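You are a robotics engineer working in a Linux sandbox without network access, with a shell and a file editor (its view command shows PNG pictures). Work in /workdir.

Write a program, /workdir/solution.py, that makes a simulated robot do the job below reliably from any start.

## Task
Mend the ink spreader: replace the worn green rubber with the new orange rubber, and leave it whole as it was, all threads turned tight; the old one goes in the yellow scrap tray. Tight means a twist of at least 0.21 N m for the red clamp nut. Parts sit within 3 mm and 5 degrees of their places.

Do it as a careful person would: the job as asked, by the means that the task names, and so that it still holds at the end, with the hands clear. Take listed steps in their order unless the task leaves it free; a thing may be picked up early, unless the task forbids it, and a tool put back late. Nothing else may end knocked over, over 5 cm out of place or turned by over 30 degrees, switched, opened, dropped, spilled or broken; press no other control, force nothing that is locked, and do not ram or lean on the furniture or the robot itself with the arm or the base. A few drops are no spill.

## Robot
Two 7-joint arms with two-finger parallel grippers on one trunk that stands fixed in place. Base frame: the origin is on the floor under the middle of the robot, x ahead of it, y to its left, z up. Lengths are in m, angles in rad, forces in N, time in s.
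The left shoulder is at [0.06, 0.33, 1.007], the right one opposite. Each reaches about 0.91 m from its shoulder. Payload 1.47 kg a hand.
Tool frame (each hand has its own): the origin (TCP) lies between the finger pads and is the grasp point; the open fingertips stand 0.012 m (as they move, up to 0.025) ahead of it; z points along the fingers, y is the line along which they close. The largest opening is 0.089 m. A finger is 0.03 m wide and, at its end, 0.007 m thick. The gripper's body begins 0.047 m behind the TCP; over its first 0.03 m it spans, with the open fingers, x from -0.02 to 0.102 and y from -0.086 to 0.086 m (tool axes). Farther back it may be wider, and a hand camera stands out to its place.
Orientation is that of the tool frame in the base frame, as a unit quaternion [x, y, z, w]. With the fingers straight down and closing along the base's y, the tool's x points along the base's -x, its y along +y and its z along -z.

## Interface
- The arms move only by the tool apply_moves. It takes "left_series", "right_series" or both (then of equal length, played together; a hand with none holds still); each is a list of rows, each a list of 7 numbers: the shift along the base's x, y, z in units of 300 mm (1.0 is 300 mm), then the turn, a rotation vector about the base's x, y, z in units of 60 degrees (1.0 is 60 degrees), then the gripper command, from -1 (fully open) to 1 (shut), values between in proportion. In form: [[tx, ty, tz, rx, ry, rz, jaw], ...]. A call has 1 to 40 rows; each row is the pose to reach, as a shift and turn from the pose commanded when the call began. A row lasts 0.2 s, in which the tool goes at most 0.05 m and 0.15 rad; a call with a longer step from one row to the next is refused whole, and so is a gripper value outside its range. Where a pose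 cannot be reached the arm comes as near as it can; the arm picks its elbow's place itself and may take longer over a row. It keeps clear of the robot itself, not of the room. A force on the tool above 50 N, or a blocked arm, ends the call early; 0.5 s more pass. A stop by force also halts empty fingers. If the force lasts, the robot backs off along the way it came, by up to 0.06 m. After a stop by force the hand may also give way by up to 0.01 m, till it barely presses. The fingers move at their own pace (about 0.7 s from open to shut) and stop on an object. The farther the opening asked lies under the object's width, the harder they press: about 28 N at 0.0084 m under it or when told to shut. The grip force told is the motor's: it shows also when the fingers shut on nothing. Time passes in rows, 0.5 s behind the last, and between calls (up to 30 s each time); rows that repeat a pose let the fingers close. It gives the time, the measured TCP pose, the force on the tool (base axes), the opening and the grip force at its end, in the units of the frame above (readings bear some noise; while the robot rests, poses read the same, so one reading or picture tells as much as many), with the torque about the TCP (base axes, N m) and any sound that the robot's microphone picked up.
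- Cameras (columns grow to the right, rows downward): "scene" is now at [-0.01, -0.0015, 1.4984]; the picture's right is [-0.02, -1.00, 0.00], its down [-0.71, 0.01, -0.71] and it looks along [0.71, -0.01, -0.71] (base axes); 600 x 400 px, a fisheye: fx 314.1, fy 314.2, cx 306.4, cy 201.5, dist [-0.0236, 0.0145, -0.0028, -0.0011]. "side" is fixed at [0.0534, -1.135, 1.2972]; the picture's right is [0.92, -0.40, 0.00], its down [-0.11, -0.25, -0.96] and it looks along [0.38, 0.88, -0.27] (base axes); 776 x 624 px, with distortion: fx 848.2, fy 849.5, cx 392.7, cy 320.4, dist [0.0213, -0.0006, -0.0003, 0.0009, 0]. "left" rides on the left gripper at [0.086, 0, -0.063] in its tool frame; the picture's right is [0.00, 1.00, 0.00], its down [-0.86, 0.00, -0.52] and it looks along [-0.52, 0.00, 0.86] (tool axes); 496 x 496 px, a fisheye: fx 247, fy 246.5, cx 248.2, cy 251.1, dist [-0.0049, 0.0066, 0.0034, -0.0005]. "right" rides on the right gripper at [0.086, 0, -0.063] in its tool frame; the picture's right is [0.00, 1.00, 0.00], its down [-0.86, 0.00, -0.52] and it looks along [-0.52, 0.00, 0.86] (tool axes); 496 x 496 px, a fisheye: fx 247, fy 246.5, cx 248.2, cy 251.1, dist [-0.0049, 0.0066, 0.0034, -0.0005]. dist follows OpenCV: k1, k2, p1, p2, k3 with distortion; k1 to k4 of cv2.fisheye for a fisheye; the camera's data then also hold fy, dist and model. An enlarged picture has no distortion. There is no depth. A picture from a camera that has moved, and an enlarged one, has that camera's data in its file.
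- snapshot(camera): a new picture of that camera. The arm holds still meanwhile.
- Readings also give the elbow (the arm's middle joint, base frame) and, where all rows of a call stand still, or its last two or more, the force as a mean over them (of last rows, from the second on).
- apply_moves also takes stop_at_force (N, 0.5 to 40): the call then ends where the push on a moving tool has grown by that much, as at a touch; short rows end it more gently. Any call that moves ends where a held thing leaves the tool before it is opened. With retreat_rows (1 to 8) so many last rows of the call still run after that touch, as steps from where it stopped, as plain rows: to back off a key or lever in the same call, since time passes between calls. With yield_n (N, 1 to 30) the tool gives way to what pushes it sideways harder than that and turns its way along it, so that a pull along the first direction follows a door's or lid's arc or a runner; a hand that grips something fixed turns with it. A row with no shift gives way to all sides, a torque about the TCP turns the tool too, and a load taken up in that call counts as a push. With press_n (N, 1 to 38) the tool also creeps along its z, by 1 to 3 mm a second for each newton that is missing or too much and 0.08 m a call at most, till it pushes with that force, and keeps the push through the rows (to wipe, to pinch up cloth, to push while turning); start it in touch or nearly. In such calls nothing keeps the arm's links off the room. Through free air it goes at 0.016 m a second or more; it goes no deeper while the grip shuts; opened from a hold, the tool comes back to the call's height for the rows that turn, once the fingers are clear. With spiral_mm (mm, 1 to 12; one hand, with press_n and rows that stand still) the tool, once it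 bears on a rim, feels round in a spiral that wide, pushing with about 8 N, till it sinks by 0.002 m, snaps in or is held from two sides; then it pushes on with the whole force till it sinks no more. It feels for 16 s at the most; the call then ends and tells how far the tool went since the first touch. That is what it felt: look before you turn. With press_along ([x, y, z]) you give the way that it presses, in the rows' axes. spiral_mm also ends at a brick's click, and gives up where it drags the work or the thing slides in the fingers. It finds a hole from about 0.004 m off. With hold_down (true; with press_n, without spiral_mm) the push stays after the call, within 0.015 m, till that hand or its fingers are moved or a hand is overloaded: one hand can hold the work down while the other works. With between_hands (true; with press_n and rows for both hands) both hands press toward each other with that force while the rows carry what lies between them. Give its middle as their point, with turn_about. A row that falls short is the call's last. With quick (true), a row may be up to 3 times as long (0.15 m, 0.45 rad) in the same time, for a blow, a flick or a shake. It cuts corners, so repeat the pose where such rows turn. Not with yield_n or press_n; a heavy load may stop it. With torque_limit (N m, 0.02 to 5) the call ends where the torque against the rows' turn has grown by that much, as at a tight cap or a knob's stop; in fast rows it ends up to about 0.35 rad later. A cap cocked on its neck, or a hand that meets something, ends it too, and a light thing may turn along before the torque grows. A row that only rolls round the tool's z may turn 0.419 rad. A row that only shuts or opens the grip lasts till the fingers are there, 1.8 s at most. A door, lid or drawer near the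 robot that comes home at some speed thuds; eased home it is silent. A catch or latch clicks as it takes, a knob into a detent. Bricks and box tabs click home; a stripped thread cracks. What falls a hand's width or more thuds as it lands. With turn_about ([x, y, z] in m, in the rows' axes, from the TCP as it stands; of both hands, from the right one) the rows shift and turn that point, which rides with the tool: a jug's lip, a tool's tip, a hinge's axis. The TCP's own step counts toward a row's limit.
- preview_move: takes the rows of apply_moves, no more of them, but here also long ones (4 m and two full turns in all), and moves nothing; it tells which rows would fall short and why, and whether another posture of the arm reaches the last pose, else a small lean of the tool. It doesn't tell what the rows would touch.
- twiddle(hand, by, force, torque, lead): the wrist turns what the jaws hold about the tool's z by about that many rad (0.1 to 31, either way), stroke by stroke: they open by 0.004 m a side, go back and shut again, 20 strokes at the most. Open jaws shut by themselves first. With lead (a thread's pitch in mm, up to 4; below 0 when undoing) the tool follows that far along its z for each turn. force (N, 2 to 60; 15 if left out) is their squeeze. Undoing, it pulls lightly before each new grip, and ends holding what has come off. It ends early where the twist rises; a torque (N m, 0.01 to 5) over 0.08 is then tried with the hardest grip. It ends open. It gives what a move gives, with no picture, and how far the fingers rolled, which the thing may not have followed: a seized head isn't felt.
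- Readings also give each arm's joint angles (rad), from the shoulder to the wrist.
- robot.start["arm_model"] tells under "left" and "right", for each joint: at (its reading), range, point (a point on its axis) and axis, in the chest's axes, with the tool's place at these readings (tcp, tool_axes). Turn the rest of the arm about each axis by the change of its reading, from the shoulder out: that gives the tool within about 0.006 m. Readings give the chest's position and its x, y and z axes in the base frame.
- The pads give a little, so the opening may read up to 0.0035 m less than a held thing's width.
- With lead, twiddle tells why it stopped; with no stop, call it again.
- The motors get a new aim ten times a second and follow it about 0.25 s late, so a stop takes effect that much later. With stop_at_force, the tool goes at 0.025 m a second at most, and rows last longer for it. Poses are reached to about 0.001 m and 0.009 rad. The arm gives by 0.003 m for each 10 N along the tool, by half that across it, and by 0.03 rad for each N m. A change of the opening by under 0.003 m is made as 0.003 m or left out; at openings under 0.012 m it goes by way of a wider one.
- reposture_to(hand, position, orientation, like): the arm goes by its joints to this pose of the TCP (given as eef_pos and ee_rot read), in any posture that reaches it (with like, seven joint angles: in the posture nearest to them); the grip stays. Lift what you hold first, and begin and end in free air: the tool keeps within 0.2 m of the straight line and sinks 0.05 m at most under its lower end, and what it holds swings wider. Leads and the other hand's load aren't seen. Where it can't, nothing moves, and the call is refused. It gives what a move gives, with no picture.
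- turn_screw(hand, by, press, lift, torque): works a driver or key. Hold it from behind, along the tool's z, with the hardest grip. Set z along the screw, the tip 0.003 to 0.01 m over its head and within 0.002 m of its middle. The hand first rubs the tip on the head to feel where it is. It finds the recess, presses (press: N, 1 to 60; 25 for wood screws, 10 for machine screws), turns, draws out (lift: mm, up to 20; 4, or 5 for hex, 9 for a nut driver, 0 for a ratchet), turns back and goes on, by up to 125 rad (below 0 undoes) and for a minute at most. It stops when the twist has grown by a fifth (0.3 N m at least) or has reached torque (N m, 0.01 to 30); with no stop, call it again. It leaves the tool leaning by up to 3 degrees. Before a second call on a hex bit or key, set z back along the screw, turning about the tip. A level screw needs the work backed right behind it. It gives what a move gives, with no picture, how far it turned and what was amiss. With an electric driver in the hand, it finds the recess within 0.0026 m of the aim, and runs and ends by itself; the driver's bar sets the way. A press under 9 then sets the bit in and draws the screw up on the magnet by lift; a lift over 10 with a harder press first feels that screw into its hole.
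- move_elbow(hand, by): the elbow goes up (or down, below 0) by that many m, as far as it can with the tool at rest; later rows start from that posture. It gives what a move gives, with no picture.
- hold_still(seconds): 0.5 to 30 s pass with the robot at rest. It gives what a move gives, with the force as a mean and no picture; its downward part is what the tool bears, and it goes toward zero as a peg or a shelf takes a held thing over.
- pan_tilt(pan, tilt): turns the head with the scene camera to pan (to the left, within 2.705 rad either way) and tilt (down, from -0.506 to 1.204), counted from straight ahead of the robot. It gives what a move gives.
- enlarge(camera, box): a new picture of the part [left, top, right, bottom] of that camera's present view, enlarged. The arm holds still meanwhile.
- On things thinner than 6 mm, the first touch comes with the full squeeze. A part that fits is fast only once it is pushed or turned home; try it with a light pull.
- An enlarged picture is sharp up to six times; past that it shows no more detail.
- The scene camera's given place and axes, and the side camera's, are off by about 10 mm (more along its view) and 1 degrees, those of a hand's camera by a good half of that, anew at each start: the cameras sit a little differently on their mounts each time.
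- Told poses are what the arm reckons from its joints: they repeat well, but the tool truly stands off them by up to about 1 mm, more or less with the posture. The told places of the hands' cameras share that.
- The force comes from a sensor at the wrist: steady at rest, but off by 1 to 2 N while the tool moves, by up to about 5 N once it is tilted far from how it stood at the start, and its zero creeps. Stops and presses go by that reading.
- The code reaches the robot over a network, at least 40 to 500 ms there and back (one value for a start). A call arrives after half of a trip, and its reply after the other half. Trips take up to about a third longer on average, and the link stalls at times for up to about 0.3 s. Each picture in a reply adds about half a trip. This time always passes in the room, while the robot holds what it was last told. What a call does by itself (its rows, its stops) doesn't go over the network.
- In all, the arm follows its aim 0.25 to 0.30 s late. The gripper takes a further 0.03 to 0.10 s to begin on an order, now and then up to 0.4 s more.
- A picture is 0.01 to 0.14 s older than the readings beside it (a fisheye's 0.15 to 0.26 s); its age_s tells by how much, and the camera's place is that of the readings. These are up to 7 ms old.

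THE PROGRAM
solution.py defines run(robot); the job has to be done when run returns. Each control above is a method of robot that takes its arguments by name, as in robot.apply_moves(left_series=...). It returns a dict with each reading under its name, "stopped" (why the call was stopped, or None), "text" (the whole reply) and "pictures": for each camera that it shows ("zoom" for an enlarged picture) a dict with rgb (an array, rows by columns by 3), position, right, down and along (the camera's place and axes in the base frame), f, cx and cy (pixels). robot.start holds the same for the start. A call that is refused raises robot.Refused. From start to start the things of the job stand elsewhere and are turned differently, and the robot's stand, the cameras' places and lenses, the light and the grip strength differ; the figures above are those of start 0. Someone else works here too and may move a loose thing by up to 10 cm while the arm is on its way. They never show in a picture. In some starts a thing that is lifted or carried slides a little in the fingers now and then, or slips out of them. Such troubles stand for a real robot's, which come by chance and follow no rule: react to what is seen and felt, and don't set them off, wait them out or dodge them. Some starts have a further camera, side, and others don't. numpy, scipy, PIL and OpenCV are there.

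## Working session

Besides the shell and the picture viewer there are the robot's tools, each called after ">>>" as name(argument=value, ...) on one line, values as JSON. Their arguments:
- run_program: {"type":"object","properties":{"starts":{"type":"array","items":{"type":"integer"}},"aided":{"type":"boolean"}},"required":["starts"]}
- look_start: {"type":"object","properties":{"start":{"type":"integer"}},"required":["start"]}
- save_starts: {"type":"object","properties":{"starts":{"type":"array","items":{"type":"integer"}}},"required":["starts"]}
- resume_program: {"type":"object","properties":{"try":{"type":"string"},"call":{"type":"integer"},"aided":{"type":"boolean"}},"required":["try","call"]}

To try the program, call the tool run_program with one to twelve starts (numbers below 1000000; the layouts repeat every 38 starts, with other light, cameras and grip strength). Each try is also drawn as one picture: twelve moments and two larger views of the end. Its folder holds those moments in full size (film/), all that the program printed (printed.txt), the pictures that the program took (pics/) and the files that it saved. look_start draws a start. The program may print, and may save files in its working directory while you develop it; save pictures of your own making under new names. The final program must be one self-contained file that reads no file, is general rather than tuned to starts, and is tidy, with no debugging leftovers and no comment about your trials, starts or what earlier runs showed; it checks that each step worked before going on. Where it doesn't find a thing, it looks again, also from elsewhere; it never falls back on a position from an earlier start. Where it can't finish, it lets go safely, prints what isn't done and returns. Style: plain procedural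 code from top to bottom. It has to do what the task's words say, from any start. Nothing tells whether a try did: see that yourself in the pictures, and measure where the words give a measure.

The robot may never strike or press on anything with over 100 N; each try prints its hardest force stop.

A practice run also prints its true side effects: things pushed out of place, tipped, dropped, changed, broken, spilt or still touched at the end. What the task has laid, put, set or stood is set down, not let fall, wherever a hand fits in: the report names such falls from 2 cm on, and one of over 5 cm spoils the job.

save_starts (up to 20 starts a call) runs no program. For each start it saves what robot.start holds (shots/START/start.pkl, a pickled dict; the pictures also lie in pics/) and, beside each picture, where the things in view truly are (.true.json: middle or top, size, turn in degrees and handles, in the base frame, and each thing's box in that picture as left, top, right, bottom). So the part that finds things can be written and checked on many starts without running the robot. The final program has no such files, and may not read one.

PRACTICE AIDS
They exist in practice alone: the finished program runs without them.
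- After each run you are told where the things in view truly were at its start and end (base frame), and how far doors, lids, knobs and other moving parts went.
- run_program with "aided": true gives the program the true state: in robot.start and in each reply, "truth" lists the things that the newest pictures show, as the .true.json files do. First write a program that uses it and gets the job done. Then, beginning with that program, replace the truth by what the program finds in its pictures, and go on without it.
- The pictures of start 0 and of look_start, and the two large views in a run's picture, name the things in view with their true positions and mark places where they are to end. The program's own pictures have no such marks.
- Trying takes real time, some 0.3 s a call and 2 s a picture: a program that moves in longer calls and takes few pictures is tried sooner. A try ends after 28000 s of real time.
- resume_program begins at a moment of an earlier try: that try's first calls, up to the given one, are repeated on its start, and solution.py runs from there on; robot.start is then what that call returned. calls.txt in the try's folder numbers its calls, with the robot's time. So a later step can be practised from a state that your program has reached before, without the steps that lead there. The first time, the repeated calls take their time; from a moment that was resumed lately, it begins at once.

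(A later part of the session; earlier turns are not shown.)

```bash
cd /workdir; cat src/a_base.py src/d_nuts.py src/e_main.py; cat e5.py
```

```text
"""Mend the ink spreader: swap the worn green rubber for the new orange one.

A flat part's pose is [x, y, yaw]: the point midway between its two holes (or studs) and
the bearing of its back, which for the holder is the side of the handle. A strip (the bar or
a rubber) has a lie: its pose, the height of its upper face and its slope towards its left end.
Each hand works at its own end of the spreader. The record "job" holds where things were last seen.
"""
from contextlib import suppress

import cv2
import numpy as np
from scipy.optimize import least_squares
from scipy.spatial.transform import Rotation

# The spreader's build (m). Each hand corrects these heights by one touch.
BENCH = 0.85
RUBBER_THICK, BAR_THICK, NUT_THICK = 0.009, 0.008, 0.013
PLATE_TOP = BENCH + 0.008
RUBBER_TOP = PLATE_TOP + RUBBER_THICK
BAR_TOP = RUBBER_TOP + BAR_THICK
NUT_TOP = BAR_TOP + NUT_THICK
STUD_TOP = BENCH + 0.037
HANDLE_TOP = BENCH + 0.022
STOCK_TOP = BENCH + 0.025
TRAY_FLOOR, TRAY_RIM = BENCH + 0.004, BENCH + 0.025
STUD = 0.072                # a stud's distance from the middle
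HALF_LENGTH = 0.110
HOLE_RADIUS, STUD_RADIUS, CHAMFER = 0.0045, 0.004, 0.0009
NUT_WIDTH = 0.031
LEAD = 0.00125 / (2 * np.pi)    # thread advance per rad
THREAD = 0.0076                 # a nut's way from the start of the thread to its seat

# The flat parts: how far their edges lie to the back of the line through their holes, and how
# faint their outline may be beside a stronger edge (the worn rubber's stains must not count).
PLATE = {'name': 'the holder', 'colour': 'steel', 'front': -0.015, 'back': 0.015, 'thick': 0.008, 'faintest': 0.35}
BAR = dict(PLATE, name='the clamp bar', front=-0.013, back=0.013, thick=BAR_THICK)
NEW = dict(PLATE, name='the new rubber', colour='orange', front=-0.033, thick=RUBBER_THICK)
OLD = dict(NEW, name='the worn rubber', colour='green', faintest=0.99)

# The robot.
FULL_OPEN = 0.0888
CAMERA_PLACE = np.array([0.086, 0.0, -0.063])
CAMERA_AXES = np.array([[0.0, 1.0, 0.0], [-0.85604, 0.0, -0.51691], [-0.51691, 0.0, 0.85604]])
UP = np.array([0.0, 0.0, 1.0])
ELBOW_UP = [0.3, -0.35, -0.3, 2.2, -0.1, 1.3, 0.0]      # an arm's joint angles while it waits

# The way of working.
GRIP = 0.068                    # a strip is gripped this far from its middle
NUT_GRIP = 0.003                # the fingertips stay this far above a nut's underside
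CARRY = STUD_TOP + 0.008        # the underside of what is carried just clears the studs
PARK_LEFT, PARK_BACK = 0.085, 0.06      # the nuts wait beside the handle, the bar on it
STROKE = 5.5                    # rad that one hand turns at a time
INNER, OUTER = np.radians([190, 272])   # between these yaws a hand is clear of the other at OUTER
TIGHT, TIGHT_ENOUGH = 0.33, 0.26        # N m, both with a margin over the 0.21 asked for


class Failed(Exception):
    """A step could not be done."""


# ---------------------------------------------------------------- geometry

def spot(pose, left=0.0, back=0.0, z=0.0):
    """The point that lies so far to the left and to the back of a pose, at height z."""
    c, s = np.cos(pose[2]), np.sin(pose[2])
    x, y = pose[0] + back * c - left * s, pose[1] + back * s + left * c
    return np.stack(np.broadcast_arrays(x, y, z), -1)


def pose_between(right, left):
    """The pose of a part from the places of its right and left hole."""
    return np.array([(right[0] + left[0]) / 2, (right[1] + left[1]) / 2,
                     np.arctan2(right[0] - left[0], left[1] - right[1])])


def wrap(angle):
    return (angle + np.pi) % (2 * np.pi) - np.pi


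def gap(a, b):
    """Level distance between two points or poses."""
    return float(np.hypot(a[0] - b[0], a[1] - b[1]))


def at_height(point, z):
    return np.asarray(point, float)[..., :3] * [1, 1, 0] + UP * z


# ---------------------------------------------------------------- arms

def orientation(yaw, pitch=0.0):
    """Fingers down, turned by yaw; pitch raises the camera's side."""
    return Rotation.from_euler('ZY', [yaw, np.pi + pitch])


def new_hand(robot, name):
    """A hand's record: what it was last told, its last reading, its calibration and its load.

    "undone" is how far above its seat the hand's nut is, or None while it is off the thread.
    """
    hand = {'robot': robot, 'name': name, 'side': 1 if name == 'left' else -1,
            'reply': robot.start, 'width': FULL_OPEN, 'yaw': 0.0, 'pitch': 0.0,
            'load': None, 'mount': np.zeros(7), 'shifts': [], 'rise': 0.0, 'unloaded': 0.0,
            'nut': 'the %s nut' % name, 'undone': 0.0}
    hand['shoulder'] = np.array([0.06, 0.33 * hand['side'], 1.007])
    if reading(hand, 'joint angles')[6] > 0:    # the wrist is wound the other way round
        hand['yaw'] = hand['side'] * 2 * np.pi
    take_present_pose(hand)
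    return hand


def reading(hand, what):
    return np.array(hand['reply'][hand['name'] + '_' + what], float)


def take_present_pose(hand):
    """Go on from where the hand is, after a call that did not end where it was sent."""
    hand['pos'] = reading(hand, 'eef_pos')
    hand['rot'] = Rotation.from_quat(reading(hand, 'ee_rot'))
    x_axis = hand['rot'].as_matrix()[:, 0]
    hand['yaw'] += wrap(np.arctan2(-x_axis[1], -x_axis[0]) - hand['yaw'])


def row(shift, turn, width):
    return [float(v) for v in (*(np.asarray(shift) / 0.3), *(np.asarray(turn) / (np.pi / 3)),
                               1 - 2 * width / FULL_OPEN)]


def play(hand, rows, **options):
    """Run rows, and make sure that what the hand carries is still in it."""
    hand['reply'] = hand['robot'].apply_moves(**{hand['name'] + '_series': rows}, **options)
    if hand['load'] and not holds(hand, hand['load']['width']):
        raise Failed('%s slipped from the fingers' % hand['load']['name'])
    return hand['reply']['stopped']


def move(hand, pos=None, yaw=None, pitch=None, width=None, step=0.045, guard=None, pause=0):
    """Go straight to a pose. With guard (N) it ends at a touch. Returns whether it got there."""
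    pos = hand['pos'] if pos is None else np.asarray(pos, float)
    yaw = hand['yaw'] if yaw is None else yaw
    pitch = hand['pitch'] if pitch is None else pitch
    if abs(yaw - hand['yaw']) > 3.0 and not move(hand, (pos + hand['pos']) / 2, (yaw + hand['yaw']) / 2,
                                                 pitch, width, step, guard):
        return False
    hand['width'] = hand['width'] if width is None else width
    shift = pos - hand['pos']
    turn = (orientation(yaw, pitch) * hand['rot'].inv()).as_rotvec()
    options = {'stop_at_force': guard} if guard else {}
    if not guard and hand['width'] > 0 and np.linalg.norm(turn) > 0.5:
        options['quick'] = True
    turn_step = 0.3 if 'quick' in options else 0.14
    count = int(np.ceil(max(np.linalg.norm(shift) / step, np.linalg.norm(turn) / turn_step, 1)))
    count = min(count, 40 - pause)
    rows = [row(shift * k / count, turn * k / count, hand['width']) for k in range(1, count + 1)]
    stopped = play(hand, rows + rows[-1:] * pause, **options)
    start = hand['pos']
    hand.update(pos=pos, yaw=yaw, pitch=pitch, rot=orientation(yaw, pitch))
    now = reading(hand, 'eef_pos')
    if stopped and guard and np.linalg.norm(turn) < 0.02 and shift.any():
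        hand['pos'] = start + shift * ((now - start) @ shift) / (shift @ shift)
    elif stopped or np.linalg.norm(now - pos) > 0.008:
        take_present_pose(hand)
        return False
    return not stopped


def lift_to(hand, z, **options):
    return move(hand, at_height(hand['pos'], z), **options)


def set_jaws(hand, width):
    """Open to a width, or shut hard with 0. Returns the opening that results."""
    move(hand, width=width)
    return float(reading(hand, 'width'))


def holds(hand, width):
    return abs(reading(hand, 'width') - width) < 0.005 and reading(hand, 'grasp_force') > 5


def settle(hand, pos, yaw, pitch=0.0):
    """Go to a pose and take out what the arm falls short of it."""
    move(hand, pos, yaw, pitch, pause=2)
    for _ in range(4):
        short = at_height(pos - reading(hand, 'eef_pos'), 0)
        turn = (orientation(yaw, pitch) * Rotation.from_quat(reading(hand, 'ee_rot')).inv()).as_rotvec()[2]
        if np.linalg.norm(short) < 0.0006 and abs(turn) < 0.005:
            break
        move(hand, hand['pos'] + np.clip(short, -0.001, 0.001) * 0.7,
             hand['yaw'] + np.clip(turn, -0.01, 0.01) * 0.7, pause=1)


def rest(hand):
    """Hold still. Returns the upward force on the tool and the torque about it."""
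    hand['reply'] = hand['robot'].hold_still(seconds=0.5)
    return float(reading(hand, 'wrist_force')[2]), reading(hand, 'torque')


def facing(hand, pose):
    """The hand's yaw for working at its end of a part: jaws across it, camera over its middle."""
    middle = hand['side'] * np.radians(165)
    return middle + wrap(pose[2] + hand['side'] * np.pi / 2 - middle)


def tool_height(hand, tips, width):
    """The TCP height that puts the fingertips at a height; they reach out as they close."""
    ahead = np.interp(width, [0.0, 0.02, 0.03, 0.04, 0.05, 0.06, 0.07, 0.089],
                      [0.0248, 0.0258, 0.0254, 0.0246, 0.0232, 0.0216, 0.0194, 0.012])
    return tips + ahead + hand['rise']


def reach_limit(z):
    """How far from its shoulder, measured level, an upright tool can work at height z."""
    return 0.076 + np.sqrt(0.642 ** 2 - (z + 0.247 - 1.007) ** 2)


def in_reach(hand, pos):
    """The nearest point to pos at the same height that the upright tool reaches."""
    share = min(1.0, reach_limit(pos[2]) / gap(pos, hand['shoulder']))
    return at_height(hand['shoulder'] + (np.asarray(pos) - hand['shoulder']) * share, pos[2])


def travel(hand, pos, yaw, width=None, height=BENCH + 0.095):
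    """Go over the things on the bench to a pose above them, and come to rest there."""
    pos = in_reach(hand, pos)
    if gap(pos, hand['pos']) > 0.004 and hand['pos'][2] < min(height, pos[2]) - 0.002:
        move(hand, in_reach(hand, at_height(hand['pos'], min(height, pos[2]))))
    if not move(hand, pos, yaw, 0.0, width, pause=2):
        raise Failed('the %s hand cannot get to its place' % hand['name'])


def stand_by(hand):
    """Rise and wait on the hand's own side, out of the other's way, with the shoulder unwound."""
    place, yaw = np.array([0.44, 0.37 * hand['side'], BENCH + 0.18]), hand['side'] * np.pi
    if np.linalg.norm(hand['pos'] - place) > 0.01:
        travel(hand, place, yaw)
    if abs(reading(hand, 'joint angles')[0]) > 1.3:
        with suppress(hand['robot'].Refused):
            hand['reply'] = hand['robot'].reposture_to(hand=hand['name'], position=place.tolist(), like=ELBOW_UP,
                                                       orientation=orientation(yaw).as_quat().tolist())
            take_present_pose(hand)


# ---------------------------------------------------------------- cameras

def mounted(told, mount):
    """A camera with its mount's shift, turn and focal error taken out."""
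    return dict(told, place=told['place'] + mount[:3] @ told['axes'],
                axes=Rotation.from_rotvec(mount[3:6]).as_matrix() @ told['axes'],
                f=told['f'] * (1 + mount[6]), fy=told['fy'] * (1 + mount[6]))


def look(hand, box=None):
    """A picture of the resting hand's camera, placed in the frame of that arm's readings."""
    if box is None:
        picture = hand['robot'].snapshot(camera=hand['name'])['pictures'][hand['name']]
    else:
        picture = hand['robot'].enlarge(camera=hand['name'], box=box)['pictures']['zoom']
    axes = np.array([picture['right'], picture['down'], picture['along']])
    tool_axes = axes.T @ CAMERA_AXES
    tool_place = np.array(picture['position']) - tool_axes @ CAMERA_PLACE
    hand['shifts'].append(tool_place - reading(hand, 'eef_pos'))
    shift = np.median(hand['shifts'][-9:], axis=0)
    fisheye = picture.get('model') == 'fisheye'
    corner = 0.5 if fisheye else 0.0    # the fisheye's centre is counted from the first pixel's corner
    told = {'rgb': np.asarray(picture['rgb'], np.float32), 'place': picture['position'] - shift,
            'axes': axes, 'f': picture['f'], 'fy': picture.get('fy', picture['f']),
            'cx': picture['cx'] - corner, 'cy': picture['cy'] - corner,
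            'dist': picture['dist'] if fisheye else None,
            'tool_place': tool_place - shift, 'tool_axes': tool_axes}
    return dict(mounted(told, hand['mount']), told=told)


def project(view, points):
    """The pixels at which points are seen."""
    ray = (np.asarray(points) - view['place']) @ view['axes'].T
    if view['dist'] is None:
        scale = 1 / np.maximum(ray[..., 2], 1e-6)
    else:
        radius = np.hypot(ray[..., 0], ray[..., 1]) + 1e-12
        angle = np.arctan2(radius, ray[..., 2])
        scale = angle * np.polyval([*view['dist'][::-1], 1], angle ** 2) / radius
    return np.stack([view['cx'] + view['f'] * scale * ray[..., 0],
                     view['cy'] + view['fy'] * scale * ray[..., 1]], -1)


def colours(view, points):
    """The colours seen at a two-dimensional array of points; black outside the picture."""
    pixels = project(view, points).astype(np.float32)
    return cv2.remap(view['rgb'], pixels[..., 0], pixels[..., 1], cv2.INTER_LINEAR)


def plane_grid(centre, z, half, cell):
    """A level square of points: rows run along x, columns along y."""
    steps = np.arange(-round(half / cell), round(half / cell) + 1) * cell
    return spot([centre[0], centre[1], 0.0], steps[None, :], steps[:, None], z)


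def ramp(value, low, high):
    return np.clip((value - low) / (high - low), 0, 1)


def colour_match(rgb, colour):
    """How well each pixel has a part's colour, from 0 to 1."""
    r, g, b = rgb[..., 0], rgb[..., 1], rgb[..., 2]
    if colour == 'red':
        return ramp((r - g - np.maximum(g - b, (b - g) / 2)) / (r + 25), 0.08, 0.2)
    if colour == 'green':
        return ramp((g - np.maximum(r, b)) / (g + 25), 0.02, 0.1)
    if colour == 'steel':
        return ramp(np.ptp(rgb, axis=-1) / (g + 25), 0.4, 0.25) * ramp(g, 25, 50)
    warmth = (r - b) / (r + 25)
    yellowness = (g - b) / np.maximum(r - b, 1)
    if colour == 'orange':
        return ramp(warmth, 0.25, 0.4) * ramp(yellowness, 0.1, 0.25) * ramp(r, 70, 110)
    if colour == 'yellow':
        return ramp(warmth, 0.18, 0.3) * ramp(yellowness, 0.52, 0.66)
    return ramp(warmth, 0.04, 0.14) * ramp(warmth, 0.6, 0.5) * ramp(yellowness, 0.1, 0.3) * ramp(r, 50, 80)


def find_patch(view, colour, size, z, centre, half, turn=np.pi / 2):
    """The best rectangle (length, width) of a colour at a height: (pose of its middle, score)."""
    cell = 0.002
    grid = plane_grid(centre, z, half, cell)
    match = colour_match(colours(view, grid), colour).astype(np.float32)
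    kernel_grid = plane_grid([0, 0], 0, np.hypot(*size) / 2 + 0.02, cell)
    best, best_score = None, -1.0
    for yaw in np.arange(-turn, turn, np.radians(2.5)):
        back = kernel_grid[..., 0] * np.cos(yaw) + kernel_grid[..., 1] * np.sin(yaw)
< truncated lines 330-421 >
...H):
        raise Failed('%s is not between the fingers' % hand['nut'])
    return torque


def long_stroke(hand, sense):
    """Turn the free-running nut through the wrist's whole range: up with sense 1, down with -1."""
    grip_again(hand, hand['yaw'] - hand['side'] * reading(hand, 'joint angles')[6] - sense * STROKE / 2)
    return roll(hand, sense * STROKE, LEAD) * LEAD


def nut_place(hand, job):
    """Where the middle of the upper face of the hand's nut should be."""
    if hand['undone'] is None:
        return job[hand['nut']]
    return spot(job['holder'], hand['side'] * STUD, 0, NUT_TOP + hand['undone'])


def see_nut(view, guess, half, other):
    """The nut nearest to a guess, leaving out the other one; None if not seen."""
    for z in (guess[2], BENCH + NUT_THICK, NUT_TOP):
        sight = view['place'] + (other - view['place']) * (z - view['place'][2]) / (other[2] - view['place'][2])
        nuts = [nut for nut in find_nuts(view, z, guess, half) if gap(nut, sight) > 0.02]
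        if nuts:
            return min(nuts, key=lambda nut: gap(nut, guess))
    return None


def locate_nut(hand, job, yaw):
    """Measure the middle of the upper face of the hand's nut, from straight above and then aslant."""
    guess, other = nut_place(hand, job), nut_place(hand['other'], job)
    for _ in range(5):
        rays = []
        for behind in (0.06, 0.0):
            travel(hand, spot([*guess[:2], yaw], 0, behind, max(guess[2] + 0.06, BENCH + 0.075)), yaw, NUT_WIDTH + 0.014)
            view = look(hand)
            nut = see_nut(view, guess, 0.13, other)
            if nut is None or gap(nut, guess) > (0.008 if behind else 0.03):
                break
            rays.append((view['place'], (nut - view['place']) / np.linalg.norm(nut - view['place'])))
        else:
            sideways = [np.eye(3) - np.outer(ray, ray) for _, ray in rays]
            nut = np.linalg.solve(sum(sideways), sum(s @ place for s, (place, _) in zip(sideways, rays)))
            note('nut', (nut - guess) * 1000)
            return nut
        if hand['undone'] is not None:
            raise Failed('%s is not seen on its stud' % hand['nut'])
        guess = survey(hand, lambda view: see_nut(view, guess, 0.25, other), hand['nut']) if nut is None else nut
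    raise Failed('%s cannot be measured' % hand['nut'])


def grip_nut(hand, nut, yaw):
    take_hold(hand, nut + UP * (NUT_GRIP - NUT_THICK), yaw, NUT_WIDTH, hand['nut'])


def nut_height(hand, underside):
    """The TCP height that puts the held nut's underside at a height."""
    return tool_height(hand, underside + NUT_GRIP, NUT_WIDTH)


def comes_free(hand):
    """Pull lightly at the gripped nut: whether it lifts. If it does not, the hand goes back."""
    z = hand['pos'][2]
    lift_to(hand, z + 0.004, step=0.002)
    force = pull(hand)
    note('pull', force)
    if force > 1.3:
        lift_to(hand, z, step=0.002)
    return force <= 1.3


def lift_nut(hand):
    take_as_load(hand, hand['nut'], NUT_WIDTH)
    lift_to(hand, max(nut_height(hand, CARRY), hand['pos'][2]), step=0.005)


def pick_up_nut(hand, job):
    """Find the hand's loose nut and lift it. If it proves to be on the thread, it stays there."""
    yaw = facing(hand, job['holder'])
    nut = locate_nut(hand, job, yaw)
    if abs(nut[2] - BENCH - NUT_THICK) < 0.003:
        nut[2] = BENCH + NUT_THICK
    job[hand['nut']] = nut
    for turn in (0.0, 1.57, 0.79, 2.36):
        try:
            grip_nut(hand, nut, yaw + hand['side'] * turn)
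            break
        except Failed:
            release(hand)
    else:
        raise Failed('%s cannot be gripped' % hand['nut'])
    if gap(nut, spot(job['holder'], hand['side'] * STUD)) < 0.005 and not comes_free(hand):
        hand['undone'] = nut[2] - NUT_TOP
    else:
        lift_nut(hand)


def hold_nut(hand, job, arrive, grip):
    """Grip the hand's nut on its stud, coming in at one yaw and shutting at another (from the holder's)."""
    nut = locate_nut(hand, job, job['holder'][2] + hand['side'] * arrive)
    grip_nut(hand, at_height(nut, NUT_TOP + hand['undone']), job['holder'][2] + hand['side'] * grip)


def loosen_nuts(left, job):
    """Give each nut its first turn while the other hand keeps the spreader from turning along."""
    right = left['other']
    locate_holder(right, job)
    hold_nut(right, job, OUTER, OUTER)
    hold_nut(left, job, INNER, INNER)
    for hand in (left, right):
        hand['undone'] += roll(hand, OUTER - INNER, LEAD, pace=0.15) * LEAD
        note('loosened', reading(hand, 'torque'))
    release(right)
    stand_by(right)
    release(left)


def take_nut_off(hand, job):
    """Undo the hand's nut until it lifts off, and set it down beside the handle."""
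    holder = locate_holder(hand, job)
    if hand['undone'] is None:
        pick_up_nut(hand, job)
    else:
        hold_nut(hand, job, np.pi / 2, np.pi / 2)
    while hand['undone'] is not None:
        if hand['undone'] > THREAD + 0.005:
            raise Failed('%s does not come off' % hand['nut'])
        hand['undone'] += long_stroke(hand, 1)
        if hand['undone'] > THREAD and comes_free(hand):
            job[hand['nut']], hand['undone'] = nut_place(hand, job), None
            lift_nut(hand)
    park = spot(holder, hand['side'] * PARK_LEFT, PARK_BACK, BENCH + NUT_THICK)
    roll(hand, facing(hand, holder) - hand['yaw'])
    travel(hand, at_height(park, hand['pos'][2]), hand['yaw'])
    above = lower_to_touch(hand, nut_height(hand, BENCH))
    job[hand['nut']] = park
    release(hand)
    if above > 0.006:
        raise Failed('%s came to rest on something else' % hand['nut'])


def set_nut_on(hand, job):
    """Bring the held nut to its stud and lower it over the tip, onto the start of the thread."""
    side, holder = hand['side'], job['holder']
    yaw = facing(hand, holder)
    for left, back in ((0, 0), (0.0015, 0), (-0.0015, 0), (0, 0.0015), (0, -0.0015)):
        travel(hand, spot(holder, side * (STUD + 0.035), 0, nut_height(hand, CARRY)), yaw)
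        view = look(hand)
        tip = see_stud(hand, view, spot(holder, side * STUD))
        tool = reading(hand, 'eef_pos')
        middle, score = nut_face(view, at_height(tool, tool[2] - nut_height(hand, -NUT_THICK)), 0.005)
        note('nut in hand', (middle - tool) * 1000, score)
        if score < 0.4 or gap(middle, tool) > 0.003:
            raise Failed('%s does not sit in the middle of the fingers' % hand['nut'])
        aim = tip - (middle - tool) + spot([0, 0, holder[2]], left, back)
        travel(hand, at_height(aim, hand['pos'][2]), yaw)
        settle(hand, at_height(aim, nut_height(hand, STUD_TOP + 0.002)), yaw)
        seat = nut_height(hand, BAR_TOP + THREAD)
        for _ in range(2):
            if hand['pos'][2] > seat + 0.0015:
                lift_to(hand, seat - 0.003, step=0.002, guard=3)
        note('nut on', reading(hand, 'eef_pos')[2] - seat, reading(hand, 'wrist_force'))
        if hand['pos'][2] < seat + 0.002:
            job[hand['nut']], hand['load'] = at_height(tip, NUT_TOP + THREAD), None
            return
        lift_to(hand, nut_height(hand, CARRY), step=0.004)
    raise Failed('%s does not go over its stud' % hand['nut'])


def put_nut_on(hand, job):
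    """Start the hand's nut on its thread and run it down to about a turn short of its seat."""
    locate_holder(hand, job)
    if hand['undone'] is None:
        pick_up_nut(hand, job)
    if hand['load']:
        set_nut_on(hand, job)
        undone = THREAD + long_stroke(hand, -1) + long_stroke(hand, -1)
        if comes_free(hand):
            lift_to(hand, hand['pos'][2] - 0.004, step=0.002, guard=3)
            raise Failed('the thread has not taken %s' % hand['nut'])
        hand['undone'] = undone
        while hand['undone'] > STROKE * LEAD + 0.0008:
            hand['undone'] += long_stroke(hand, -1)
    release(hand)


def tighten(hand, job):
    """Turn the gripped nut on until it resists with the twist asked for.

    Near its seat the hand goes in small steps, and the twist is the mean reading of the last three.
    """
    end, start = sorted(job['holder'][2] + hand['side'] * np.array([INNER, OUTER]))
    twists = []
    while hand['undone'] > -0.002:
        unloaded, readings = grip_again(hand, start), [0.0, 0.0]
        while hand['yaw'] > end + 0.05:
            angle = min(max(hand['undone'] / LEAD - 0.6, 0.1), hand['yaw'] - end)
            hand['undone'] += roll(hand, -angle, LEAD, pace=0.15) * LEAD
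            readings.append(reading(hand, 'torque')[2] - unloaded)
            twists.append(np.mean(readings[-3:]))
            note('twist', readings[-1], hand['undone'] / LEAD)
            if twists[-1] >= TIGHT or max(twists[:-8], default=0) >= TIGHT_ENOUGH:
                print('%s resists with %.2f N m.' % (hand['nut'].capitalize(), max(twists)))
                return
    raise Failed('%s does not get tight' % hand['nut'])


def tighten_nuts(left, job):
    """Tighten each nut while the other hand holds the spreader by the other, then try the first again."""
    right = left['other']
    locate_holder(right, job)
    hold_nut(right, job, OUTER, OUTER)
    hold_nut(left, job, INNER, OUTER)
    for hand in (left, right, left):
        tighten(hand, job)
        grip_again(hand, job['holder'][2] + hand['side'] * OUTER)
    release(left)
    stand_by(left)
    release(right)
    for hand in (right, left):
        holder = locate_holder(hand, job)
        hand['undone'] = max(locate_nut(hand, job, facing(hand, holder))[2] - NUT_TOP, 0.0)
        if hand['undone'] > 0.003:
            raise Failed('%s is not down on the bar' % hand['nut'])


# ---------------------------------------------------------------- the job

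def slide_back(hand, job):
    if 'home' in job:
        slide_spreader(hand, job, job['home'])


def check_whole(hand, job):
    """See that both nuts sit on the bar, with the new rubber showing in front of it."""
    holder = locate_holder(hand, job)
    view = look(hand)
    by_nuts = find_whole_spreader(view, holder, 0.12)
    lip = spot(holder, np.linspace(-0.08, 0.08, 40)[:, None], np.linspace(-0.029, -0.02, 5), RUBBER_TOP)
    note('whole', by_nuts, holder, colour_match(colours(view, lip), 'orange').mean())
    if by_nuts is None or gap(by_nuts, holder) > 0.004 or colour_match(colours(view, lip), 'orange').mean() < 0.5:
        raise Failed('the spreader does not look whole')


def attempt(step, hand, job, *more):
    """Do a step; after a trouble let go, look again and start it anew. Returns whether it got done."""
    for again in range(5):
        try:
            if again:
                stand_by(hand)
            step(hand, job, *more)
            return True
        except (Failed, hand['robot'].Refused) as trouble:
            print('Trouble: %s.' % trouble)
            let_go(hand, job)
            let_go(hand['other'], job)
    return False


def run(robot):
    left, right = new_hand(robot, 'left'), new_hand(robot, 'right')
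    left['other'], right['other'] = right, left
    job = {'top': (BAR, BAR_TOP)}
    if not attempt(find_spreader, right, job):
        print('Nothing is done: the spreader was not found.')
        return
    near = nearer_hand((left, right), job['holder'])
    steps = [('calibrate the first camera', calibrate, near),
             ('bring the spreader within reach', draw_near, near),
             ('feel its height with the first hand', feel_height, near),
             ('calibrate the second camera', calibrate, near['other']),
             ('feel its height with the second hand', feel_height, near['other']),
             ('loosen the nuts', loosen_nuts, left),
             ('take the left nut off', take_nut_off, left),
             ('take the right nut off', take_nut_off, right),
             ('take the clamp bar off', take_bar_off, right),
             ('put the worn rubber in the scrap tray', scrap_old_rubber, right),
             ('put the new rubber on', put_strip_on, left, NEW),
             ('put the clamp bar on', put_strip_on, left, BAR),
             ('put the left nut on', put_nut_on, left),
             ('put the right nut on', put_nut_on, right),
             ('tighten the nuts', tighten_nuts, left),
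             ('slide the spreader back', slide_back, near),
             ('see that the spreader is whole', check_whole, near)]
    for done, (what, step, hand, *more) in enumerate(steps):
        note('STEP', what, _N[0], save_state(done, left, right, job))
        if not attempt(step, hand, job, *more):
            print('Not done: %s.' % '; '.join(later[0] for later in steps[done:]))
            break
    else:
        print('The spreader is mended.')
    for hand in (left, right):
        attempt(lambda hand, job: stand_by(hand), hand, job)

def extra(left, right, job):
    hand = left
    locate_holder(hand, job); pick_up_nut(hand, job)
    side, holder = hand['side'], job['holder']
    yaw = facing(hand, holder)
    for mode in ('spiral', 'sway'):
      for l, b in ((0.0018, 0), (-0.0018, 0), (0, 0.0018), (0, -0.0018), (0.002, 0.002)):
        travel(hand, spot(holder, side * (STUD + 0.035), 0, nut_height(hand, CARRY)), yaw)
        view = look(hand)
        tip = see_stud(hand, view, spot(holder, side * STUD))
        holder[:2] += (tip - spot(holder, side * STUD))[:2]
        tool = reading(hand, 'eef_pos')
        middle, score = nut_face(view, at_height(tool, tool[2] - nut_height(hand, -NUT_THICK)), 0.005)
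        aim = tip - (middle - tool) + spot([0, 0, holder[2]], l, b)
        travel(hand, at_height(aim, hand['pos'][2]), yaw)
        move(hand, at_height(aim, nut_height(hand, STUD_TOP + 0.002)), yaw, pause=2)
        seat = nut_height(hand, BAR_TOP + THREAD)
        lift_to(hand, seat - 0.003, step=0.002, guard=3)
        z1 = reading(hand, 'eef_pos')[2] - seat
        if mode == 'spiral':
            play(hand, [row(np.zeros(3), np.zeros(3), 0.0)] * 3, press_n=4, spiral_mm=3)
        else:
            sway = [spot([0, 0, hand['yaw']], 0.002 * np.sin(phase), 0.0012 * np.sin(phase / 3)) for phase in np.arange(1, 19) * np.pi / 3]
            play(hand, [row(shift, np.zeros(3), 0.0) for shift in sway], press_n=3)
        take_present_pose(hand)
        note('TRIAL', mode, l, b, z1, reading(hand, 'eef_pos')[2] - seat, (reading(hand, 'eef_pos') - (tip - (middle - tool)))[:2] * 1000, reading(hand, 'wrist_force'), (middle - tool)[:2] * 1000)
        lift_to(hand, nut_height(hand, CARRY), step=0.004)
    let_go(hand, job)
    stand_by(hand)
    for h in (left, right):
        h['reply'] = h['robot'].hold_still(seconds=0.5)
        place, yaw = h['pos'], h['yaw']
        for like in ([2.14, 0.48, -2.4, 2.18, 0.32, 1.33, -0.4], ELBOW_UP):
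            h['reply'] = h['robot'].reposture_to(hand=h['name'], position=place.tolist(), like=like, orientation=orientation(yaw).as_quat().tolist())
            take_present_pose(h); note('TRIAL', h['reply']['text'][:300].replace('\n', ' | '), reading(h, 'joint angles'), h['yaw'])
            look(h)
    return True
```

```bash
cd /workdir; sed -n 325,395p src/a_base.py; sed -n 1,30p src/d_nuts.py; cat src/a_edges.py
```

```text
    match = colour_match(colours(view, grid), colour).astype(np.float32)
    kernel_grid = plane_grid([0, 0], 0, np.hypot(*size) / 2 + 0.02, cell)
    best, best_score = None, -1.0
    for yaw in np.arange(-turn, turn, np.radians(2.5)):
        back = kernel_grid[..., 0] * np.cos(yaw) + kernel_grid[..., 1] * np.sin(yaw)
        left = kernel_grid[..., 1] * np.cos(yaw) - kernel_grid[..., 0] * np.sin(yaw)
        outside = np.maximum(abs(left) - size[0] / 2, abs(back) - size[1] / 2)
        inner, border = outside < 0, (outside >= 0) & (outside < 0.016)
        kernel = (inner / inner.sum() - border / border.sum()).astype(np.float32)
        score = cv2.filter2D(match, -1, kernel, borderType=cv2.BORDER_CONSTANT)
        peak = np.unravel_index(score.argmax(), score.shape)
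        if score[peak] > best_score:
            best, best_score = np.array([*grid[peak][:2], yaw]), float(score[peak])
    return best, best_score


def nut_hole(view, point):
    """The middle of the hole in a nut's upper face, from a point near it; None if not seen."""
    point = np.array(point, float)
    for _ in range(3):
        grid = plane_grid(point, point[2], 0.011, 0.00025)
        radius = np.linalg.norm(grid - point, axis=-1)
        rgb = colours(view, grid)
        red = rgb[..., 0] - (rgb[..., 1] + rgb[..., 2]) / 2
        face = np.median(red[(radius > 0.0065) & (radius < 0.010)])
        hole = np.percentile(red[radius < 0.0045], 50)
        weight = ramp((face - red) / max(face - hole, 8), 0.25, 0.75) * (radius < 0.0075)
        if weight.sum() < 100:
            return None
        point = (grid * weight[..., None]).sum((0, 1)) / weight.sum()
    diameter = 2 * np.sqrt(weight.sum() / np.pi) * 0.00025
    return point if 0.0068 < diameter < 0.011 else None


def find_nuts(view, z, centre, half):
    """The middles of the red nuts whose upper faces lie at about that height, best first."""
    grid = plane_grid(centre, z, half + 0.02, 0.001)
    rgb = colours(view, grid)
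    match = colour_match(rgb, 'red')
    brightest = cv2.dilate(rgb[..., 0] * match, np.ones((21, 21), np.uint8))
    match = match * ramp(rgb[..., 0] / (brightest + 1), 0.35, 0.55)
    radius = np.linalg.norm(plane_grid([0, 0], 0, 0.022, 0.001), axis=-1)
    face, hole, around = (radius > 0.006) & (radius < 0.0145), radius < 0.003, (radius > 0.018) & (radius < 0.022)
    kernel = face / face.sum() - 0.4 * hole / hole.sum() - 0.5 * around / around.sum()
    score = cv2.filter2D(match, -1, kernel.astype(np.float32), borderType=cv2.BORDER_CONSTANT)
    nuts = []
    while score.max() > 0.48:
        peak = grid[np.unravel_index(score.argmax(), score.shape)]
        score[np.linalg.norm(grid - peak, axis=-1) < 0.025] = 0
        middle, quality = nut_hole(view, peak), 1.0
        if middle is None:
            middle, quality = nut_face(view, peak, 0.005)
        if quality > 0.45:
            nuts.append(middle)
    return nuts


def find_whole_spreader(view, centre, half):
    """The pose of the assembled spreader from its two nuts and the handle behind them."""
    nuts = sorted(find_nuts(view, NUT_TOP, centre, half), key=lambda nut: nut[1])
    best, best_share = None, 0.3
    for i, right in enumerate(nuts):
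        for left in nuts[i + 1:]:
            if abs(gap(right, left) - 2 * STUD) < 0.016:
                pose = pose_between(right, left)
                handle = plane_grid(spot(pose, 0, 0.052), HANDLE_TOP, 0.02, 0.002)
                share = colour_match(colours(view, handle), 'wood').mean()
                if share > best_share:
                    best, best_share = pose, share
    return best



# ---------------------------------------------------------------- nuts

def roll(hand, angle, advance=0.0, pace=0.41, **options):
    """Turn the tool about its own axis, rising by advance for each rad. Returns how far it turned."""
    count = max(1, int(np.ceil(abs(angle) / pace)))
    rows = [row(UP * advance * angle * k / count, UP * angle * k / count, hand['width']) for k in range(1, count + 1)]
    start, wrist = hand['yaw'], reading(hand, 'joint angles')[6]
    if play(hand, rows, **options):
        hand['yaw'] += hand['side'] * (reading(hand, 'joint angles')[6] - wrist)
        take_present_pose(hand)
    else:
        hand['pos'] = hand['pos'] + UP * advance * angle
        hand['yaw'] += angle
        hand['rot'] = orientation(hand['yaw'])
    return hand['yaw'] - start


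def grip_again(hand, yaw):
    """Let go of the nut, turn the wrist to a yaw and grip again. Returns the torque read while open."""
    set_jaws(hand, NUT_WIDTH + 0.011)
    roll(hand, yaw - hand['yaw'])
    torque = reading(hand, 'torque')[2]
    set_jaws(hand, 0.0)
    if not holds(hand, NUT_WIDTH):
        raise Failed('%s is not between the fingers' % hand['nut'])
    return torque




# ---------------------------------------------------------------- outlines

def edge_map(view, grid, blur, faint):
    """The colour edges on a level grid, as complex numbers: strength (0 to 1) and twice the normal's angle."""
    shade = cv2.GaussianBlur(np.log(colours(view, grid) + 25), (0, 0), blur)
    slope = np.gradient(shade, axis=0) + 1j * np.gradient(shade, axis=1)
    return (slope ** 2).sum(-1) / ((abs(slope) ** 2).sum(-1) + faint ** 2)


def mean_over(image, offsets, cell, weights=1.0):
    """For each cell of a grid, the weighted mean of the image at the given offsets (m) from it."""
    steps = np.round(offsets[:, :2] / cell).astype(int)
    half = abs(steps).max()
    kernel = np.zeros((2 * half + 1, 2 * half + 1), np.float32)
    np.add.at(kernel, (steps[:, 0] + half, steps[:, 1] + half), weights / len(steps))
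    return cv2.filter2D(image.astype(np.float32), -1, kernel, borderType=cv2.BORDER_CONSTANT)


def outline_score(edges, offsets, normals, cell):
    """For each cell of an edge map, how well an outline placed there runs along edges."""
    return (mean_over(edges.real, offsets, cell, np.cos(2 * normals))
            + mean_over(edges.imag, offsets, cell, np.sin(2 * normals)))


def strip_outline(strip):
    """Points round a strip's upper face and its holes: left, back, the normal's angle from the back, side."""
    lengthwise = np.linspace(-0.106, 0.106, 72)
    across = np.linspace(strip['front'] + 0.003, strip['back'] - 0.003, 36)
    circle = np.linspace(0, 2 * np.pi, 24, endpoint=False)
    sides = [(lengthwise, strip['front'], np.pi), (lengthwise, strip['back'], 0.0),
             (HALF_LENGTH, across, np.pi / 2), (-HALF_LENGTH, across, -np.pi / 2)]
    sides += [(end * STUD - HOLE_RADIUS * np.sin(circle), -HOLE_RADIUS * np.cos(circle), circle) for end in (1, -1)]
    return np.concatenate([np.stack(np.broadcast_arrays(*side, k)) for k, side in enumerate(sides)], axis=1)


def on_strip(lie, left=0.0, back=0.0):
    """A point of a strip's upper face."""
    return spot(lie, left, back, lie[3] + lie[4] * np.asarray(left))


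def in_picture(view, points):
    pixels = project(view, points)
    size = np.array(view['rgb'].shape[1::-1])
    return ((pixels > 3) & (pixels < size - 4)).all(-1) & (colours(view, points[None])[0].max(-1) > 8)


def fit_strip(view, strip, lie, leeway, wide=False):
    """Pull a strip's outline onto the edges seen; leeway (m) is how far its height may be off.

    With wide, the edges are first looked for farther from the outline.
    Returns the better lie, and for each edge and hole the share found (nan if out of view).
    """
    left, back, normal, side = strip_outline(strip)
    start = np.r_[lie, 0.0]
    guess = start.copy()
    for reach in (0.012, 0.008) * wide + (0.005, 0.0035, 0.0025, 0.0015, 0.0015):
        points = on_strip(guess, left, back)
        normals = spot([0, 0, guess[2]], np.sin(normal), np.cos(normal))
        offsets = np.linspace(-reach, reach, 41)
        shade = np.sqrt(colours(view, points[:, None] + normals[:, None] * offsets[:, None]))
        slope = np.linalg.norm(np.gradient(shade, offsets, axis=1), axis=-1)
        slope = cv2.GaussianBlur(slope, (0, 0), 0.006 / reach, sigmaY=0.01)
        strong = np.maximum(slope.max(1, keepdims=True) * strip['faintest'], 120)
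        crest = (slope[:, 1:-1] >= np.maximum(slope[:, :-2], slope[:, 2:])) & (slope[:, 1:-1] > strong)
        peak = crest.argmax(1) + 1      # the first strong edge on the way out from the face
        seen = in_picture(view, points)
        found = seen & crest.any(1)
        edge = project(view, points + normals * offsets[peak][:, None])
        tangent = project(view, points + np.cross(normals, UP) * 0.001) - project(view, points)
        outward = tangent[:, ::-1] * [1, -1] / np.linalg.norm(tangent, axis=1, keepdims=True)

        def misfit(guess):
            """The last unknown is how many pixels a bright part spreads in the picture."""
            pixels = project(view, on_strip(guess, left, back))
            errors = (((pixels - edge) * outward).sum(1) + guess[5]) * found
            return np.r_[errors, (guess - start)[3:] / [leeway, leeway * 10, 0.3]]

        fit = least_squares(misfit, guess, x_scale=[0.001] * 5 + [1], loss='soft_l1', f_scale=0.3)
        guess = fit.x
    good = found & (abs(fit.fun[:-3]) < 1.0)
    return guess[:5], np.array([good[side == k].mean() if seen[side == k].mean() > 0.4 else np.nan for k in range(6)])


def fit_any_height(view, strip, rough):
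    """Fit a strip level at its rough height, or else where a clearly other height or slope fits better."""
    level, shares = fit_strip(view, strip, rough, 0.0002)
    free, free_shares = fit_strip(view, strip, rough, 0.01, wide=True)
    differs = abs(free[3] - rough[3]) > 0.0025 or abs(free[4]) > 0.02
    return (free, free_shares) if differs and np.nansum(free_shares[:4]) > np.nansum(shares[:4]) else (level, shares)


def find_strip(view, strip, z, centre, half, yaws, handle=False):
    """Search a square for a strip with its upper face at about that height: (rough lie, score).

    With handle, only a strip counts that lies on the holder.
    """
    cell = 0.0015
    grid = plane_grid(centre, z, half + 0.125, cell)
    edges = edge_map(view, grid, 1.0, 0.04)
    face = colour_match(colours(view, grid), strip['colour']) - 0.5 * abs(edges)
    wood = colour_match(colours(view, at_height(grid, HANDLE_TOP)), 'wood')
    left, back, normal, _ = strip_outline(strip)
    inner = np.mgrid[-0.106:0.106:54j, strip['front'] + 0.004:strip['back'] - 0.004:5j].reshape(2, -1)
    grip_left, grip_back = np.mgrid[-0.07:0.07:47j, 0.022:0.042:7j].reshape(2, -1)
    beyond = abs(grid - at_height(centre, z)).max(-1) > half
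    best, best_score = None, -1.0
    for yaw in yaws:
        turned = [0, 0, yaw]
        scores = [outline_score(edges, spot(turned, left, back), normal + yaw, cell),
                  mean_over(face, spot(turned, *inner), cell)]
        if handle:
            scores.append(mean_over(wood, spot(turned, grip_left, grip_back), cell,
                                    np.where(abs(grip_left) < 0.046, 1.5, -1.5)))
        score = np.mean(scores, axis=0) - beyond
        peak = np.unravel_index(score.argmax(), score.shape)
        if score[peak] > best_score:
            best, best_score = np.array([*grid[peak][:2], yaw, z, 0.0]), float(score[peak])
    return best, best_score


def stud_tip(view, guess, reach):
    """The middle of a stud's tip, from its flat end, its chamfer and its flanks: (point, score)."""
    cell = 0.0001
    guess = at_height(guess, STUD_TOP)
    away = np.arctan2(*(guess - view['place'])[1::-1])
    circle = np.linspace(-np.pi, np.pi, 72, endpoint=False)
    depths = np.linspace(CHAMFER, 0.009, 12)
    parts = [(circle, STUD_RADIUS - CHAMFER, 0.0), (circle[abs(abs(circle) - np.pi / 2) < 0.5], STUD_RADIUS, CHAMFER),
             (np.pi / 2, STUD_RADIUS, depths), (-np.pi / 2, STUD_RADIUS, depths)]
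    angle, radius, depth = np.concatenate([np.stack(np.broadcast_arrays(*part)) for part in parts], axis=1)
    rays = spot([*guess[:2], away], radius * np.sin(angle), radius * np.cos(angle), STUD_TOP - depth) - view['place']
    offsets = view['place'] + rays * (STUD_TOP - view['place'][2]) / rays[:, 2:] - guess
    grid = plane_grid(guess, STUD_TOP, reach + 0.016, cell)
    score = outline_score(edge_map(view, grid, 1.5, 0.03), offsets, angle + away, cell)
    score[np.linalg.norm(grid - guess, axis=-1) > reach] = -1
    peak = np.unravel_index(score.argmax(), score.shape)
    return grid[peak], float(score[peak])


def nut_face(view, guess, reach):
    """The middle of a nut's upper face, from its rim and its hole: (point, score)."""
    cell = 0.0001
    circle = np.linspace(0, 2 * np.pi, 72, endpoint=False)
    grid = plane_grid(guess, guess[2], reach + 0.018, cell)
    score = 0
    for radius, blur in ((0.00435, 2), (0.0157, 3)):
        ring = spot([0, 0, 0], radius * np.sin(circle), radius * np.cos(circle))
        score = score + outline_score(edge_map(view, grid, blur, 0.02), ring, circle, cell) / 2
    score[np.linalg.norm(grid - guess, axis=-1) > reach] = -1
    peak = np.unravel_index(score.argmax(), score.shape)
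    return grid[peak], float(score[peak])
```

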